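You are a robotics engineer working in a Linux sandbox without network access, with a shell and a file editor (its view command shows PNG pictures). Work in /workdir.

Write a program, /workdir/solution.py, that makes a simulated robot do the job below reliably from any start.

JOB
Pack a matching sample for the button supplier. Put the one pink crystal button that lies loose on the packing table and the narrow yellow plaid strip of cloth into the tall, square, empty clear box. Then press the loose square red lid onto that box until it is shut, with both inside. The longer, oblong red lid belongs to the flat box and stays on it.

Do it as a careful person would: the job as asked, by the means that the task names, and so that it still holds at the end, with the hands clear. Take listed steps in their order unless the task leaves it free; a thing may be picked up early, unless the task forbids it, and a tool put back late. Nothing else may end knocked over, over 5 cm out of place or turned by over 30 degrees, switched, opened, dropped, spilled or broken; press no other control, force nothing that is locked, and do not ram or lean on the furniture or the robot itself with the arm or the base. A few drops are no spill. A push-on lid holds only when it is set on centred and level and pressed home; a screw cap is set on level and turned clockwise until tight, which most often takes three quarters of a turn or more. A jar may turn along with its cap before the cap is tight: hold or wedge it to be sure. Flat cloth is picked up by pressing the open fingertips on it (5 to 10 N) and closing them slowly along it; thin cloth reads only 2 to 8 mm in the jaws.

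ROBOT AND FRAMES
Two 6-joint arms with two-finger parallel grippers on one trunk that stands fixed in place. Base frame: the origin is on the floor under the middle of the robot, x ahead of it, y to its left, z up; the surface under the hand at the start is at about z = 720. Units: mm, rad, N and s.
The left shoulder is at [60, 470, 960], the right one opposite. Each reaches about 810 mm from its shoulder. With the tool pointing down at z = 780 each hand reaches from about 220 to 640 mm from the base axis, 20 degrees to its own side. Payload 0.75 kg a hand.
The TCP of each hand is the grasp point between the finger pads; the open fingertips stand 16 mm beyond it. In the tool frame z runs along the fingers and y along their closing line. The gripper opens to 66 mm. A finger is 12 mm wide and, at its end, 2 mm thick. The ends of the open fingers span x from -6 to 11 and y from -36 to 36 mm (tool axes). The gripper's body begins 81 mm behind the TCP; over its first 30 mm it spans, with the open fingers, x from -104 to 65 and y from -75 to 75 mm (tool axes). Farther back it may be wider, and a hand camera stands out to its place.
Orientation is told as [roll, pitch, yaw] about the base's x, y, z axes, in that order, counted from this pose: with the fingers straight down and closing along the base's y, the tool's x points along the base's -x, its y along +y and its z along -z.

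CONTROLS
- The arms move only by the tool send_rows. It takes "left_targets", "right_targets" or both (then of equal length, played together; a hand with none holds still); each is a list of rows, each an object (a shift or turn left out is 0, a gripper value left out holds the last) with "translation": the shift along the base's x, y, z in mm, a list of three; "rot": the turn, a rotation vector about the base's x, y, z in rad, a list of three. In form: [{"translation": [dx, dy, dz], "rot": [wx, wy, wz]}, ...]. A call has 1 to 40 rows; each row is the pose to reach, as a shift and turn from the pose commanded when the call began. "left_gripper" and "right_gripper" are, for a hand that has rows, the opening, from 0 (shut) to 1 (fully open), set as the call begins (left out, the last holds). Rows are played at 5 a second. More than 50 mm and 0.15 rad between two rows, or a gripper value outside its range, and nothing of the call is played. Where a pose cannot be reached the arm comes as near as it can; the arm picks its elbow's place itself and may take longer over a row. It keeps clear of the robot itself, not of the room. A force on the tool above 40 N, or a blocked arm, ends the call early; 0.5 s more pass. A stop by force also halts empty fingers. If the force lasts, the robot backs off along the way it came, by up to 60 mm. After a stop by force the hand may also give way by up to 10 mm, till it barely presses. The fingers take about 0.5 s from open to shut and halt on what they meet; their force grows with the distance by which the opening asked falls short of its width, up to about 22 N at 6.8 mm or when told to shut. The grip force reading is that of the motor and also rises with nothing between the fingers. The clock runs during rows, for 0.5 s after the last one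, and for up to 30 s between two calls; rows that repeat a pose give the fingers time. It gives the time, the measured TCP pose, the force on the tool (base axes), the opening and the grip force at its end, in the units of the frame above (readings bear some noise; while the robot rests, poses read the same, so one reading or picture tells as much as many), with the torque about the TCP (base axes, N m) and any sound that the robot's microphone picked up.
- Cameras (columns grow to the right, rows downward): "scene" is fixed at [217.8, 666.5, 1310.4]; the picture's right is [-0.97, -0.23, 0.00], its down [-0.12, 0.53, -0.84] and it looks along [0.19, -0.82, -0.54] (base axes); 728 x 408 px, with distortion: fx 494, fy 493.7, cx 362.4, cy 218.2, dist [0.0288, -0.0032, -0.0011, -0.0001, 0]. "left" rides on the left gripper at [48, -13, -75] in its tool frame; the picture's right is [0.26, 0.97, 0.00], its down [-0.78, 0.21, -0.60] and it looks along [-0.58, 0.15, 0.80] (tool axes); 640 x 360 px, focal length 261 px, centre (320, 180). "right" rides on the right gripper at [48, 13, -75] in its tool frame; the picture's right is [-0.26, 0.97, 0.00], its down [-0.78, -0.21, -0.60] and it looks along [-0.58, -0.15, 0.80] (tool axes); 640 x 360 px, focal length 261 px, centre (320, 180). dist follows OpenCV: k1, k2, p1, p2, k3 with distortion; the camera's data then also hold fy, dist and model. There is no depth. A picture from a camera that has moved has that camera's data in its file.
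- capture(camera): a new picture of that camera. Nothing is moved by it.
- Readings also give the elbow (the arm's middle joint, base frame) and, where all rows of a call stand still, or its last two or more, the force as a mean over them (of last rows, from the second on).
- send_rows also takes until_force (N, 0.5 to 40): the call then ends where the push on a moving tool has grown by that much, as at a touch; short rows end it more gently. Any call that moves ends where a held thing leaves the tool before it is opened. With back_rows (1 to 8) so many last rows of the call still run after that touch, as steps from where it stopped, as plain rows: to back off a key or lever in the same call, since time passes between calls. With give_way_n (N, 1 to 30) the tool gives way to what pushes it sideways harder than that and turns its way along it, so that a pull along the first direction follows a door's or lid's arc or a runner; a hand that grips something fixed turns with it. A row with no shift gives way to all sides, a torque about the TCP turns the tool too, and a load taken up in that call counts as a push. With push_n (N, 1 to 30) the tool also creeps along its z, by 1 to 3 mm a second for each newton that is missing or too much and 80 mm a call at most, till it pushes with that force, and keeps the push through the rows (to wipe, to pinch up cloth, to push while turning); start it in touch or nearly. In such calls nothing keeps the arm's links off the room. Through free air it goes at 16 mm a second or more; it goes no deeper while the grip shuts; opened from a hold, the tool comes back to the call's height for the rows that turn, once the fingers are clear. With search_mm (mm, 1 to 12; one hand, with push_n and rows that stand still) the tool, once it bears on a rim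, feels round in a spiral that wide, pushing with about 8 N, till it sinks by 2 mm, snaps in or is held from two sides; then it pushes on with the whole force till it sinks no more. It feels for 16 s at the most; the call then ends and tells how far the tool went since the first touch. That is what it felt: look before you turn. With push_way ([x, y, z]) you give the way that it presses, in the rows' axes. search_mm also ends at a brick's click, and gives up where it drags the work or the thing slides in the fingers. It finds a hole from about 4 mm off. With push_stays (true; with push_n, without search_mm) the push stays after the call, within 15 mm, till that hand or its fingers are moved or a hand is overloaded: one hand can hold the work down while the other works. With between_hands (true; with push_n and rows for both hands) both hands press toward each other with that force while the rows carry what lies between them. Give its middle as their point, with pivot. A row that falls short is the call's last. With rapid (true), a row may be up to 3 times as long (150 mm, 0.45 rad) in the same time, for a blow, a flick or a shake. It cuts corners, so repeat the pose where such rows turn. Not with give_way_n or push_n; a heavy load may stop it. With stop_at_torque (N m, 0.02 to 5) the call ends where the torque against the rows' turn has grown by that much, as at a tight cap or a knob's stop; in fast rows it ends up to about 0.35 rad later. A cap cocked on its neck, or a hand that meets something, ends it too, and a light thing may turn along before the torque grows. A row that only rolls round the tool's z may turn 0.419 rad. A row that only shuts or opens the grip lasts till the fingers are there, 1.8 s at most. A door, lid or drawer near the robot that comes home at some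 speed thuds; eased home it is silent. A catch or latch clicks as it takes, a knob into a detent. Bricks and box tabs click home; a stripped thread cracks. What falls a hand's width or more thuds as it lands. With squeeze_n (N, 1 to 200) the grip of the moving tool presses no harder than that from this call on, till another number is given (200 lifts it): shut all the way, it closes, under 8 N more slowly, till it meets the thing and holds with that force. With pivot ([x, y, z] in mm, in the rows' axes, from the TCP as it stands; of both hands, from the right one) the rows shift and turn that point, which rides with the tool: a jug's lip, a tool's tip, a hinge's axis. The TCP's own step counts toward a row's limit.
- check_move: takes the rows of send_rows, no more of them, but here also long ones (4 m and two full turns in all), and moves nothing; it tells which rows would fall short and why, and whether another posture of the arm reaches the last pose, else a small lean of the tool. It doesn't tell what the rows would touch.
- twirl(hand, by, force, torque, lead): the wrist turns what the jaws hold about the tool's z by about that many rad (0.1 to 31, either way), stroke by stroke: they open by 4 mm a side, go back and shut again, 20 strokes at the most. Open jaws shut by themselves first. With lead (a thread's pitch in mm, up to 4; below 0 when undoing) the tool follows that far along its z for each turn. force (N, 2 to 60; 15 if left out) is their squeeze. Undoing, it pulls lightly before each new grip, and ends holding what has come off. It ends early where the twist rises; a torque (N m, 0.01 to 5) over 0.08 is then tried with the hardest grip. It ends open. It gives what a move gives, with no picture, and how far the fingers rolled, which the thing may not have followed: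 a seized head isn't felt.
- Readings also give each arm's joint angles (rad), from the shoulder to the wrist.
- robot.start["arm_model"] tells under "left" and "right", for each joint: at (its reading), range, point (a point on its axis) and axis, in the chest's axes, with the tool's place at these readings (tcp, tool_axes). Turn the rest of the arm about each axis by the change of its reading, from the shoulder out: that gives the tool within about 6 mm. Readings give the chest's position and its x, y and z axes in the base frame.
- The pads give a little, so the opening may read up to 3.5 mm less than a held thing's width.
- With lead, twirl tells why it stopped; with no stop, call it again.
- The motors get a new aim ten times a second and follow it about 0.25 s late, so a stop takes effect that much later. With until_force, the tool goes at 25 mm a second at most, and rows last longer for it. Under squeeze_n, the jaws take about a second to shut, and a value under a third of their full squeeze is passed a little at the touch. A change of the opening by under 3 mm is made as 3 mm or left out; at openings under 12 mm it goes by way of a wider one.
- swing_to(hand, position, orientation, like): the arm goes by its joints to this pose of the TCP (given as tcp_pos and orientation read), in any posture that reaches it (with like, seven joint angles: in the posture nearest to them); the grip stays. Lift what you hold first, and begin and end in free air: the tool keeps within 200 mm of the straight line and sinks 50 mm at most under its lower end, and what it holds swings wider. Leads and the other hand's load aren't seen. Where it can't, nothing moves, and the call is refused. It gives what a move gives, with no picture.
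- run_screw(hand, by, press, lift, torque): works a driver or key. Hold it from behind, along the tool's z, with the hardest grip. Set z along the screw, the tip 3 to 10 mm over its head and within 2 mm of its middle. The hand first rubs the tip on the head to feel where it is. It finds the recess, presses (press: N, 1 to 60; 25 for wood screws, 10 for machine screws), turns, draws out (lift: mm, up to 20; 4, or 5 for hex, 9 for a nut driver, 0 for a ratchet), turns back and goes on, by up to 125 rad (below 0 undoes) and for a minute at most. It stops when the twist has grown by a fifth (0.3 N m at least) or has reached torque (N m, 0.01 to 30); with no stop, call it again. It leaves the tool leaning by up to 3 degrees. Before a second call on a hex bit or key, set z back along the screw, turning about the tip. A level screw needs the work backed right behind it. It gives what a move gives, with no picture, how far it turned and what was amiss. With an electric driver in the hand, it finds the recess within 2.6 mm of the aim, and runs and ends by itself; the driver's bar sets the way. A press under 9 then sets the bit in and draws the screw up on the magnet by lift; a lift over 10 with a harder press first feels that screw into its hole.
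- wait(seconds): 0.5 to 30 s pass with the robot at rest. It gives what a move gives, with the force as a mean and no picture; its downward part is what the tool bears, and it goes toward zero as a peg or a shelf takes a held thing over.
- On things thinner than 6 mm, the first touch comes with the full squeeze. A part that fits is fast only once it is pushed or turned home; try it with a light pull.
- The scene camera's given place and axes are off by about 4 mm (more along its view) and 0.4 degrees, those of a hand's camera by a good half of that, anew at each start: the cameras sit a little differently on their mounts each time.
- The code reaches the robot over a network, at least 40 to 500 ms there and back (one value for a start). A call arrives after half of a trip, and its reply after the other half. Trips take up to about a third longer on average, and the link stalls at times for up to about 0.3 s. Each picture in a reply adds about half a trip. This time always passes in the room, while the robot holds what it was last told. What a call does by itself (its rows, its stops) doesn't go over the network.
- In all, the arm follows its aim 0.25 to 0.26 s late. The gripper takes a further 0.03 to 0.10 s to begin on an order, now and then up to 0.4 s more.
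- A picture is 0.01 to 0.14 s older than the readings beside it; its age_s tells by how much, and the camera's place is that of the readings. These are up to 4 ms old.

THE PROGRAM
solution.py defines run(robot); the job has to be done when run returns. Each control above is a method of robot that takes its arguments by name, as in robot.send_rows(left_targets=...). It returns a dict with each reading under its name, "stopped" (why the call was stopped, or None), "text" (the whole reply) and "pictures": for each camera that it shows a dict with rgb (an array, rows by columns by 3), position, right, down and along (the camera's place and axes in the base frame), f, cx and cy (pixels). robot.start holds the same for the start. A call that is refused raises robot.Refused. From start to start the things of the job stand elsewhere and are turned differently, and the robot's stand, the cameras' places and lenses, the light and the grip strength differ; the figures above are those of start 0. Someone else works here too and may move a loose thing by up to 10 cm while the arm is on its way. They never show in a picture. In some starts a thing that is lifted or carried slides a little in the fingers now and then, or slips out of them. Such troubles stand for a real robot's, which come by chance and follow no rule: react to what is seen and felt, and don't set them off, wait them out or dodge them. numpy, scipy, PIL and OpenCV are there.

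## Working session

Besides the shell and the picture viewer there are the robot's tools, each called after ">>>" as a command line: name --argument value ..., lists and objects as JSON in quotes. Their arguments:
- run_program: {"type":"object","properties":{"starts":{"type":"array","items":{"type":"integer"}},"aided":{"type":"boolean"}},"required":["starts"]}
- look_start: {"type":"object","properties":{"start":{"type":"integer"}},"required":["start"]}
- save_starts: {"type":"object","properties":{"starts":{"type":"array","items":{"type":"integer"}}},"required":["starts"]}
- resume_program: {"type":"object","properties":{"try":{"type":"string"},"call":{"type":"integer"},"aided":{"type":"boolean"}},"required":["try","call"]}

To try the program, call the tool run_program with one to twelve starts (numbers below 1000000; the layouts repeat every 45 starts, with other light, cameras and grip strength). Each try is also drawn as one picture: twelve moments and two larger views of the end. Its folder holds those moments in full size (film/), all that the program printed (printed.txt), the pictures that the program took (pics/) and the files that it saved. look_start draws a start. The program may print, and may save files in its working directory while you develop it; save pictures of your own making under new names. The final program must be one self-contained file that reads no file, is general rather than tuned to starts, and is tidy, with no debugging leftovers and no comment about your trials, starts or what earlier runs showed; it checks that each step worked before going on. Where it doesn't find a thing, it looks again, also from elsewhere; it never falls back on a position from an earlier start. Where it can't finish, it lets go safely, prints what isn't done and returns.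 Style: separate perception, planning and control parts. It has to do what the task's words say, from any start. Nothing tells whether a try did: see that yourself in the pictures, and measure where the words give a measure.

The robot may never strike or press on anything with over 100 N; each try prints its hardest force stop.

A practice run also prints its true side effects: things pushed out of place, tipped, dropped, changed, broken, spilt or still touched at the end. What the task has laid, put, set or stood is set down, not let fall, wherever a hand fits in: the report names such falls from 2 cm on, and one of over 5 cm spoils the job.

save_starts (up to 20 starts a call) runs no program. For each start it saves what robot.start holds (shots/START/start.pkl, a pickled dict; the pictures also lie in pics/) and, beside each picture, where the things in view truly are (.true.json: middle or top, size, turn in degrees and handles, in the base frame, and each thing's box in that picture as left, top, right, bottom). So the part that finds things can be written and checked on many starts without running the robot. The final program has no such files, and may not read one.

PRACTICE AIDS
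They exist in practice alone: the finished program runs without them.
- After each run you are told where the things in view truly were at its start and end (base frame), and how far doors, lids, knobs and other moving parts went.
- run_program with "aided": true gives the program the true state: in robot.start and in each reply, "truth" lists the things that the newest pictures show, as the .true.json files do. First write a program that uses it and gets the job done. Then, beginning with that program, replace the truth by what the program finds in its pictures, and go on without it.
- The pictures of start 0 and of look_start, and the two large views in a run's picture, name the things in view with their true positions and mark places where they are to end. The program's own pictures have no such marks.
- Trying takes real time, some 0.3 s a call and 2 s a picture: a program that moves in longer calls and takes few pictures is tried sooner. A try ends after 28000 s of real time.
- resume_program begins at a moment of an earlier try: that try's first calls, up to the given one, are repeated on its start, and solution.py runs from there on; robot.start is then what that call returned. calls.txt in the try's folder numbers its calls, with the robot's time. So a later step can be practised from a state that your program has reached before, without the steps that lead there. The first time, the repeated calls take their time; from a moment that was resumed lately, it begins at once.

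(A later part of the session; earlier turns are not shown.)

```bash
cd /workdir && ls && cat geo.py kin.py h.py
```

```text
ba.pkl
ba.py
base.py
cal.py
e1.py
e2.py
e3.py
e4.py
e5.py
e6.py
e7.py
fr.py
fr2.py
geo.py
h.py
jm.py
jm2.py
kin.py
mk.sh
mont.py
pics
runs
shots
solution.py
start0
tbl.py
v
z.py
import numpy as np, cv2, pickle
from scipy.spatial.transform import Rotation as Rot
from scipy.optimize import least_squares
R0=np.diag([-1.,1,-1])
def rpy(r,p,y): return Rot.from_euler('xyz',[r,p,y]).as_matrix()@R0
def rv(w): return cv2.Rodrigues(np.asarray(w,float))[0]
def lg(R): return Rot.from_matrix(R).as_rotvec()
def T(R=np.eye(3),p=(0,0,0)):
    M=np.eye(4); M[:3,:3]=R; M[:3,3]=p; return M
def inv(M): return T(M[:3,:3].T,-M[:3,:3].T@M[:3,3])
def ap(M,P): return P@M[:3,:3].T+M[:3,3]
def dT(x): return T(rv(x[3:6]),x[:3])
class Cam:
    def __init__(s,p):
        A=np.array([p['right'],p['down'],p['along']],float).T
        u,_,v=np.linalg.svd(A); s.T=T(u@v,p['position'])
        s.f=np.array([p['f'],p.get('fy',p['f'])]); s.c=np.array([p['cx'],p['cy']]); s.d=p.get('dist'); s.rgb=p['rgb']
    def pc(s,Q):
        x=Q[:,:2]/np.maximum(Q[:,2:],1.)
        if s.d is not None:
            k1,k2,p1,p2,k3=s.d; r=np.minimum((x**2).sum(1),2)[:,None]; a,b=x[:,0],x[:,1]
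            x=x*(1+k1*r+k2*r*r+k3*r**3)+np.c_[2*p1*a*b+p2*(r[:,0]+2*a*a),p1*(r[:,0]+2*b*b)+2*p2*a*b]
        return x*s.f+s.c-0.5
    def pr(s,P,Tc=None): return s.pc(ap(inv(s.T if Tc is None else Tc),np.atleast_2d(P)))
    def ray(s,uv,Tc=None):
        x=(np.atleast_2d(uv)+0.5-s.c)/s.f
        if s.d is not None: x=cv2.undistortPoints(x[:,None].astype(float),np.eye(3),np.array(s.d,float))[:,0]
        return np.c_[x,np.ones(len(x))]@(s.T if Tc is None else Tc)[:3,:3].T
    def plane(s,uv,z,Tc=None):
        Tc=s.T if Tc is None else Tc; d=s.ray(uv,Tc); return Tc[:3,3]+d*((z-Tc[2,3])/d[:,2:])
def ring(a,b,r,z,n=7):
    t=np.linspace(0,np.pi/2,n); o=[]
    for k,(sx,sy) in enumerate(((1,1),(-1,1),(-1,-1),(1,-1))):
        u=t+k*np.pi/2; o.append(np.c_[sx*(a-r)+r*np.cos(u),sy*(b-r)+r*np.sin(u),np.full(n,z)])
    return np.vstack(o)
def outline(cam,M,V,step=4):
    """M: object->camera. returns (i,j,t,uv,n)"""
    Q=ap(M,V); ok=np.flatnonzero(Q[:,2]>10); uv=cam.pc(Q[ok])
    h=cv2.convexHull(uv.astype(np.float32),returnPoints=False)[:,0]
    i=ok[h]; j=np.roll(i,-1); a=uv[h]; b=np.roll(a,-1,0); L=np.linalg.norm(b-a,axis=1); c=np.r_[0,np.cumsum(L)]
    s=np.arange(0,c[-1],max(step,c[-1]/400)); k=np.searchsorted(c,s,'right')-1; t=(s-c[k])/L[k]
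    zi,zj=Q[i[k],2],Q[j[k],2]; t=t*zi/(t*zi+(1-t)*zj)
    d=(b-a)[k]/L[k,None]; n=np.c_[d[:,1],-d[:,0]]
    P=V[i[k]]*(1-t[:,None])+V[j[k]]*t[:,None]; p=cam.pc(ap(M,P))
    if ((p-uv.mean(0))*n).sum()<0: n=-n
    return i[k],j[k],t,p,n
def prof(img,p,n,ts):
    X=(p[:,None]+n[:,None]*ts[None,:,None]).astype(np.float32)
    return cv2.remap(img,X[...,0],X[...,1],cv2.INTER_LINEAR,borderMode=cv2.BORDER_CONSTANT,borderValue=float('nan'))
def edges(img,bad,p,n,rng,thr):
    ts=np.arange(-rng-2,rng+2.01,0.5); v=prof(img,p,n,ts); b=prof(bad,p,n,ts)
    g=v[:,:-4]-v[:,4:]; bb=cv2.dilate(np.nan_to_num(b,nan=1),np.ones((1,7)))[:,2:-2]>0.3
    g=np.nan_to_num(g); g[bb]=0
    w=np.exp(-0.5*(ts[2:-2]/(rng*1.0))**2)
    k=np.argmax((g*w)[:,1:-1],1)+1; r=np.arange(len(p)); a,m,c=g[r,k-1],g[r,k],g[r,k+1]
    ok=(m>thr)&(a>0)&(c>0)&(m>=a)&(m>=c)
    off=ts[2:-2][k]+0.5*np.clip(0.5*(a-c)/np.minimum(a-2*m+c,-1e-6),-1,1)
    return ok,p+n*off[:,None],m
def lidV(a,b,r,e=3,h=17,tap=0):
    o=[ring(a,b,r,-h/2)]
    for u in (0,0.5,1.0,1.57): 
        d=tap+e*(1-np.cos(u)); o.append(ring(a-d,b-d,r-d,h/2-e+e*np.sin(u)))
    return np.vstack(o)
def boxV(a,r,ab,rb,zt=93,fl=2):
    return np.vstack([ring(a,a,r,zt),ring(a,a,r,zt-fl),ring(ab,ab,rb,1.5)])
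def thing(tr,name,big=False):
    for x in tr:
        if x['name']==name and (name!='lid' or (x['size'][0]>150)==big): return x
def truth0(run):
    import json,re
    s=int(re.search(r'start(\d+)',run).group(1))%45
    tr=json.load(open(f'/workdir/shots/{s}/pics/000_scene.true.json'))['things']
    l=thing(tr,'lid')['centre']
    if thing(tr,'lid',True) is None: tr.append(dict(name='lid',size=[170,98,17],centre=[l[0]+43,l[1]+10,779.]))
    return tr
from geo import *
J=[0,1,3,4,5,6]
class Kin:
    def __init__(s,start,side):
        m=start['arm_model'][side]; s.at=np.array(m['at'])[J]; s.pt=np.array(m['point'])[J]+[0,0,960]; s.ax=np.array(m['axis'])[J]
        s.ax/=np.linalg.norm(s.ax,axis=1)[:,None]
        u,_,v=np.linalg.svd(np.array(m['tool_axes']).T); s.T0=T(u@v,np.array(m['tcp'])+[0,0,960])
    def fk(s,q,full=False):
        M=np.eye(4); P=[];A=[]
        for i in range(6):
            P.append(ap(M,s.pt[i])); A.append(M[:3,:3]@s.ax[i])
            R=rv(s.ax[i]*(q[i]-s.at[i])); M=M@T(R,s.pt[i]-R@s.pt[i])
        return (M@s.T0,np.array(P),np.array(A)) if full else M@s.T0
import time
np.set_printoptions(suppress=True,precision=2,linewidth=200)
SH={'left':np.array([60,470,960.]),'right':np.array([60,-470,960.])}
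LOG=[]; TIP=np.array([5,0,16.])
def dump(): pickle.dump(LOG,open('log.pkl','wb'))
def snap(robot,cam,tag=''):
    c=robot.capture(camera=cam); LOG.append(('pic:'+tag,cam,0,0,c)); return c
def leaned(side,p,yaw,lean):
    d=np.array(p,float)-SH[side]; az=np.arctan2(d[1],d[0])
    return rv(np.array([np.sin(az),-np.cos(az),0])*lean)@rpy(0,0,yaw)
DEL=np.radians([.15,1.2,.35,.15,.25,.2])
class Arm:
    def __init__(s,robot,side,off,start):
        s.r=robot; s.side=side; s.rd=robot.start; s.K=Kin(start,side); s.off=np.radians(off); s.qc=s.q(); s.mid=np.zeros(6); s.s=np.zeros(6)
    def q(s):
        q=np.array(s.rd[s.side+'_joint angles'])[J]; return q
    def true(s): return s.K.fk(s.q()+s.off)
    def tipT(s): return s.true()@T(p=TIP)
    def ik(s,G,q):
        for _ in range(60):
            F,P,A=s.K.fk(q,True); e=np.r_[G[:3,3]-F[:3,3],200*lg(G[:3,:3]@F[:3,:3].T)]
            Jm=np.vstack([np.cross(A,F[:3,3]-P).T,200*A.T]); d=np.linalg.solve(Jm.T@Jm+25*np.eye(6),Jm.T@e); q=q+d*min(1,0.3/max(abs(d).max(),1e-9))
            if abs(d).max()<1e-5: break
        return q
    def play(s,Q,grip=None,hold=1,**kw):
        C=s.K.fk(s.qc); rows=[]; prev=C
        for q in Q:
            F=s.K.fk(q); d=F[:3,3]-prev[:3,3]; w=lg(F[:3,:3]@prev[:3,:3].T); n=int(max(1,np.ceil(np.linalg.norm(d)/49),np.ceil(np.linalg.norm(w)/.148)))
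            for k in range(1,n+1): rows.append(dict(translation=(prev[:3,3]+d*k/n-C[:3,3]).tolist(),rot=lg(rv(w*k/n)@prev[:3,:3]@C[:3,:3].T).tolist()))
            prev=F
        rows+=[rows[-1]]*hold; a={s.side+'_targets':rows}
        if grip is not None: a[s.side+'_gripper']=grip
        s.rd=s.r.send_rows(**a,**kw); s.qc=Q[-1]; LOG.append(('',s.side,s.qc,0,s.rd))
        if s.rd['stopped']: s.qc=s.q()+s.mid; s.s[:]=0
    def move(s,G,step=30,rstep=0.12,free=True,gain=1,frm=None,**kw):
        G=G@T(p=-TIP); assert np.linalg.norm(G[:3,3]-200*G[:3,2]-SH[s.side])<596,'reach'
        q0=s.q(); F=s.true() if frm is None else frm@T(p=-TIP); d=G[:3,3]-F[:3,3]; w=lg(G[:3,:3]@F[:3,:3].T)
        n=int(max(1,np.ceil(np.linalg.norm(d)/step),np.ceil(np.linalg.norm(w)/rstep))); Q=[]; q=s.ik(F,q0+s.off)-s.off; ref=q.copy()
        for k in range(1,n+1):
            q=s.ik(T(rv(w*k/n)@F[:3,:3],F[:3,3]+d*k/n),q+s.off)-s.off
            mv=abs(q-ref)>np.radians(0.06); s.s=np.where(mv,np.sign(q-ref),s.s); ref=np.where(mv,q,ref)
            Q.append(q+s.mid+s.s*DEL)
        s.play(Q,**kw)
        if free: s.mid=s.qc-s.q()-s.s*DEL
    def tip(s,p,R,tag='',fix=0,tol=.7,**kw):
        G=T(R,p); s.move(G,**kw)
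        for _ in range(fix):
            if np.linalg.norm(s.tipT()[:3,3]-p)<tol: break
            s.move(G)
        s.show(tag,G)
    def grip(s,g,tag='grip',hold=3,**kw): s.play([s.qc],grip=g,hold=hold,**kw); s.show(tag)
    def relax(s): s.s[:]=0; s.play([s.q()+s.mid]); s.show('relax')
    def show(s,tag,G=None):
        rd=s.rd; k=s.side; M=s.tipT()
        if tag: print(f"{tag} {k[0]} t={rd['time_s']} tip={M[:3,3].round(1)}",'' if G is None else f"e={(M[:3,3]-G[:3,3]).round(1)} r={np.degrees(lg(M[:3,:3]@G[:3,:3].T)).round(1)}",f"F={rd[k+'_force']} op={rd[k+'_opening']} ff={rd[k+'_finger_force']}",rd['stopped'] or '', *[l for l in rd['text'].split('\n') if not l.startswith(('left_','right_','time_s','chest','left joints','right joints'))])
def tell(robot,*names,cam='scene'):
    c=snap(robot,cam)
    for n in names:
        x=thing(c['truth'],n); print('   ',n,x and [x.get(k) for k in ('centre','yaw','tilt','foot_top_z','top_z') if k in x])
    return c
OFF13=dict(right=[-1.49,-0.37,0.09,4.22,0.74,1.84],left=[-0.31,-0.43,0.71,1.44,-1.38,1.58])
```

```bash
cd /workdir && cat e6.py && cat e7.py && cat mk.sh && ls runs && cat runs/014_start13/calls.txt | head -80
```

```text
def run(robot):
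    L=Arm(robot,'left',OFF13['left'],robot.start); R=Arm(robot,'right',OFF13['right'],robot.start)
    lid=T(rv(np.radians([1.2,-6.5,0.1])),[397,-130,791])
    B='tall lidded box'; Z=lambda a:rv([0,0,np.radians(a)])
    try:
        R.tip([280,-400,1000],rpy(0,0,0))
        box=T(Z(15),[440,90,720]); g=lambda z:T(rpy(0,0,0)@rv([0,np.radians(-25),0]),[0,55,z])
        go=lambda A,G,tag,**k:A.tip(G[:3,3],G[:3,:3],tag,**k)
        go(L,box@g(130),'',grip=.5,fix=1); go(L,box@g(72),'in',step=10,fix=2)
        L.grip(0,hold=5); tell(robot,B,cam='left')
        go(L,box@g(80),'',step=5); tell(robot,B)
        box=T(Z(15),[350,30,720])
        go(L,box@g(80),'',step=15,fix=1); tell(robot,B)
        go(L,box@g(72),'',step=4,free=False)
        L.grip(.5,''); go(L,box@g(140),'',step=10); L.tip([280,400,1000],rpy(0,0,0),grip=1); tell(robot,B)
        Q=lid[:3,:3]@rpy(0,0,0); y=55
        at=lambda z: ap(lid,np.array([0,y,z]))
        R.tip(at(60),Q,'',grip=0.5,fix=1)
        R.tip(at(14),Q,'over',fix=2,step=10)
        R.tip(at(2),Q,'down',step=3,free=False)
        R.grip(0,hold=6); tell(robot,'lid',cam='right')
        R.tip(at(15),Q,'',step=4)
        R.tip(at(70),Q,'',step=10); tell(robot,'lid',cam='right')
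        H=T(rpy(0,0,0),[0,55.5,5])
        go(R,box@T(Z(45),[-10,-30,140])@H,'',step=20)
        H=T(Z(90))@H
        u=-np.array([1,1,0])/2**.5; ax=np.cross([0,0,1],u)
        P=lambda d,z,t: box@T(rv(ax*np.radians(t)),u*d+[0,0,z])@H
        go(R,P(7,125,8),'tilt',fix=2); tell(robot,'lid',B)
        go(R,P(7,105,8),'hook',step=4,fix=1); tell(robot,'lid',B)
        go(R,P(-12,105,8),'draw',step=3); tell(robot,'lid',B)
        go(R,P(-14,99,2),'level',step=2,rstep=.02,free=False); tell(robot,'lid',B)
        for z in (95,92,89):
            go(R,P(-14,z,0),'z%d'%z,step=3,free=False); tell(robot,'lid',B)
        R.grip(.45); tell(robot,'lid',B)
        go(R,P(-14,130,0),'',step=8); c=tell(robot,'lid',B)
        R.tip([280,-400,1000],rpy(0,0,0)); x,y,_=thing(c['truth'],'lid')['centre']
        Q=leaned('left',[380,30,0],-.9,.1)
        L.tip([x,y,870],Q,grip=0,fix=1); L.tip([x,y,830],Q,'',fix=2,step=10); 
        for z in (808,800,792,784,776):
            L.tip([x,y,z],Q,'z%d'%z,step=3,free=False); tell(robot,'lid')
        L.tip([x,y,870],Q,'up',step=10); tell(robot,'lid',B)
        L.tip([280,400,1000],rpy(0,0,0))
    finally: dump()
def run(robot):
    st=pickle.load(open('/workdir/shots/13/start.pkl','rb'))
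    L=Arm(robot,'left',OFF13['left'],st); R=Arm(robot,'right',OFF13['right'],st)
    B='tall lidded box'; go=lambda A,G,tag,**k:A.tip(G[:3,3],G[:3,:3],tag,**k)
    box=T(rv([0,0,np.radians(35)]),[380,30,720])
    try:
        G=R.tipT(); lidT=T(rv([0,0,np.radians(34.4)])@rv([np.radians(4.5),0,0]),[379,29,843]); H=inv(lidT)@G
        u=np.array([1,1,0])/2**.5; ax=np.cross([0,0,1],u)
        P=lambda d,z,t: box@T(rv(ax*np.radians(t)),u*d+[0,0,z])@H
        go(R,P(7,120,8),'tilt',fix=2); tell(robot,'lid',B)
        go(R,P(7,105,8),'hook',step=4,fix=1); tell(robot,'lid',B)
        go(R,P(-12,105,8),'draw',step=3); tell(robot,'lid',B)
        go(R,P(-14,99,2),'level',step=2,rstep=.02); tell(robot,'lid',B)
        for z in (95,92,89,86):
            go(R,P(-14,z,0),'z%d'%z,step=3,free=False); tell(robot,'lid',B)
        R.grip(.45); tell(robot,'lid',B)
        go(R,P(-14,130,0),'up',step=8); c=tell(robot,'lid',B)
        R.tip([280,-400,1000],rpy(0,0,0)); x,y,_=thing(c['truth'],'lid')['centre']
        Q=leaned('left',[380,30,0],-.9,.25)
        L.tip([x,y,870],Q,grip=0,fix=1); L.tip([x,y,830],Q,'over',fix=2,step=10); 
        for z in (812,804,796,788,780,772):
            L.tip([x,y,z],Q,'z%d'%z,step=3,free=False); tell(robot,'lid')
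        L.tip([x,y,870],Q,'up',step=10); tell(robot,'lid',B)
        L.tip([280,400,1000],rpy(0,0,0))
    finally: dump()
#!/bin/bash
(cat geo.py; grep -v '^from geo' kin.py; cat h.py; cat $1) > solution.py
002_start1
005_start0
006_start0
007_start13
007_start18
007_start19
008_start13
009_start13
009_start18
010_start13
011_start13
012_start13
013_start13
014_start13
1 2.6 s send_rows
2 5.3 s send_rows
3 6.3 s send_rows
4 8.4 s send_rows
5 9.4 s send_rows
6 10.4 s send_rows
7 12.5 s send_rows
8 12.6 s capture
9 13.9 s send_rows
10 14.1 s capture
11 16.6 s send_rows
12 17.6 s send_rows
13 17.8 s capture
14 19.3 s send_rows
15 21.0 s send_rows
16 23.5 s send_rows
17 26.7 s send_rows
18 26.9 s capture
19 30.4 s send_rows
20 31.4 s send_rows
21 33.2 s send_rows
22 34.3 s send_rows
23 35.3 s send_rows
24 37.1 s send_rows
25 39.4 s send_rows
26 39.5 s capture
27 41.0 s send_rows
28 43.1 s send_rows
29 43.2 s capture
30 45.9 s send_rows
31 48.2 s send_rows
32 49.2 s send_rows
33 50.2 s send_rows
34 50.4 s capture
35 52.5 s send_rows
36 53.5 s send_rows
37 53.6 s capture
38 56.0 s send_rows
39 56.1 s capture
40 58.0 s send_rows
41 58.1 s capture
42 59.4 s send_rows
43 59.5 s capture
44 61.1 s send_rows
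45 61.2 s capture
46 63.1 s send_rows
47 63.2 s capture
48 65.0 s send_rows
49 65.1 s capture
50 66.9 s send_rows
51 67.0 s capture
52 71.1 s send_rows
53 74.8 s send_rows
54 75.8 s send_rows
55 77.7 s send_rows
56 78.7 s send_rows
57 79.7 s send_rows
58 82.2 s send_rows
59 82.3 s capture
60 84.6 s send_rows
61 84.8 s capture
62 87.7 s send_rows
63 87.8 s capture
64 91.3 s send_rows
65 91.4 s capture
66 95.4 s send_rows
67 95.5 s capture
68 97.8 s send_rows
69 97.9 s capture
70 101.5 s send_rows
```

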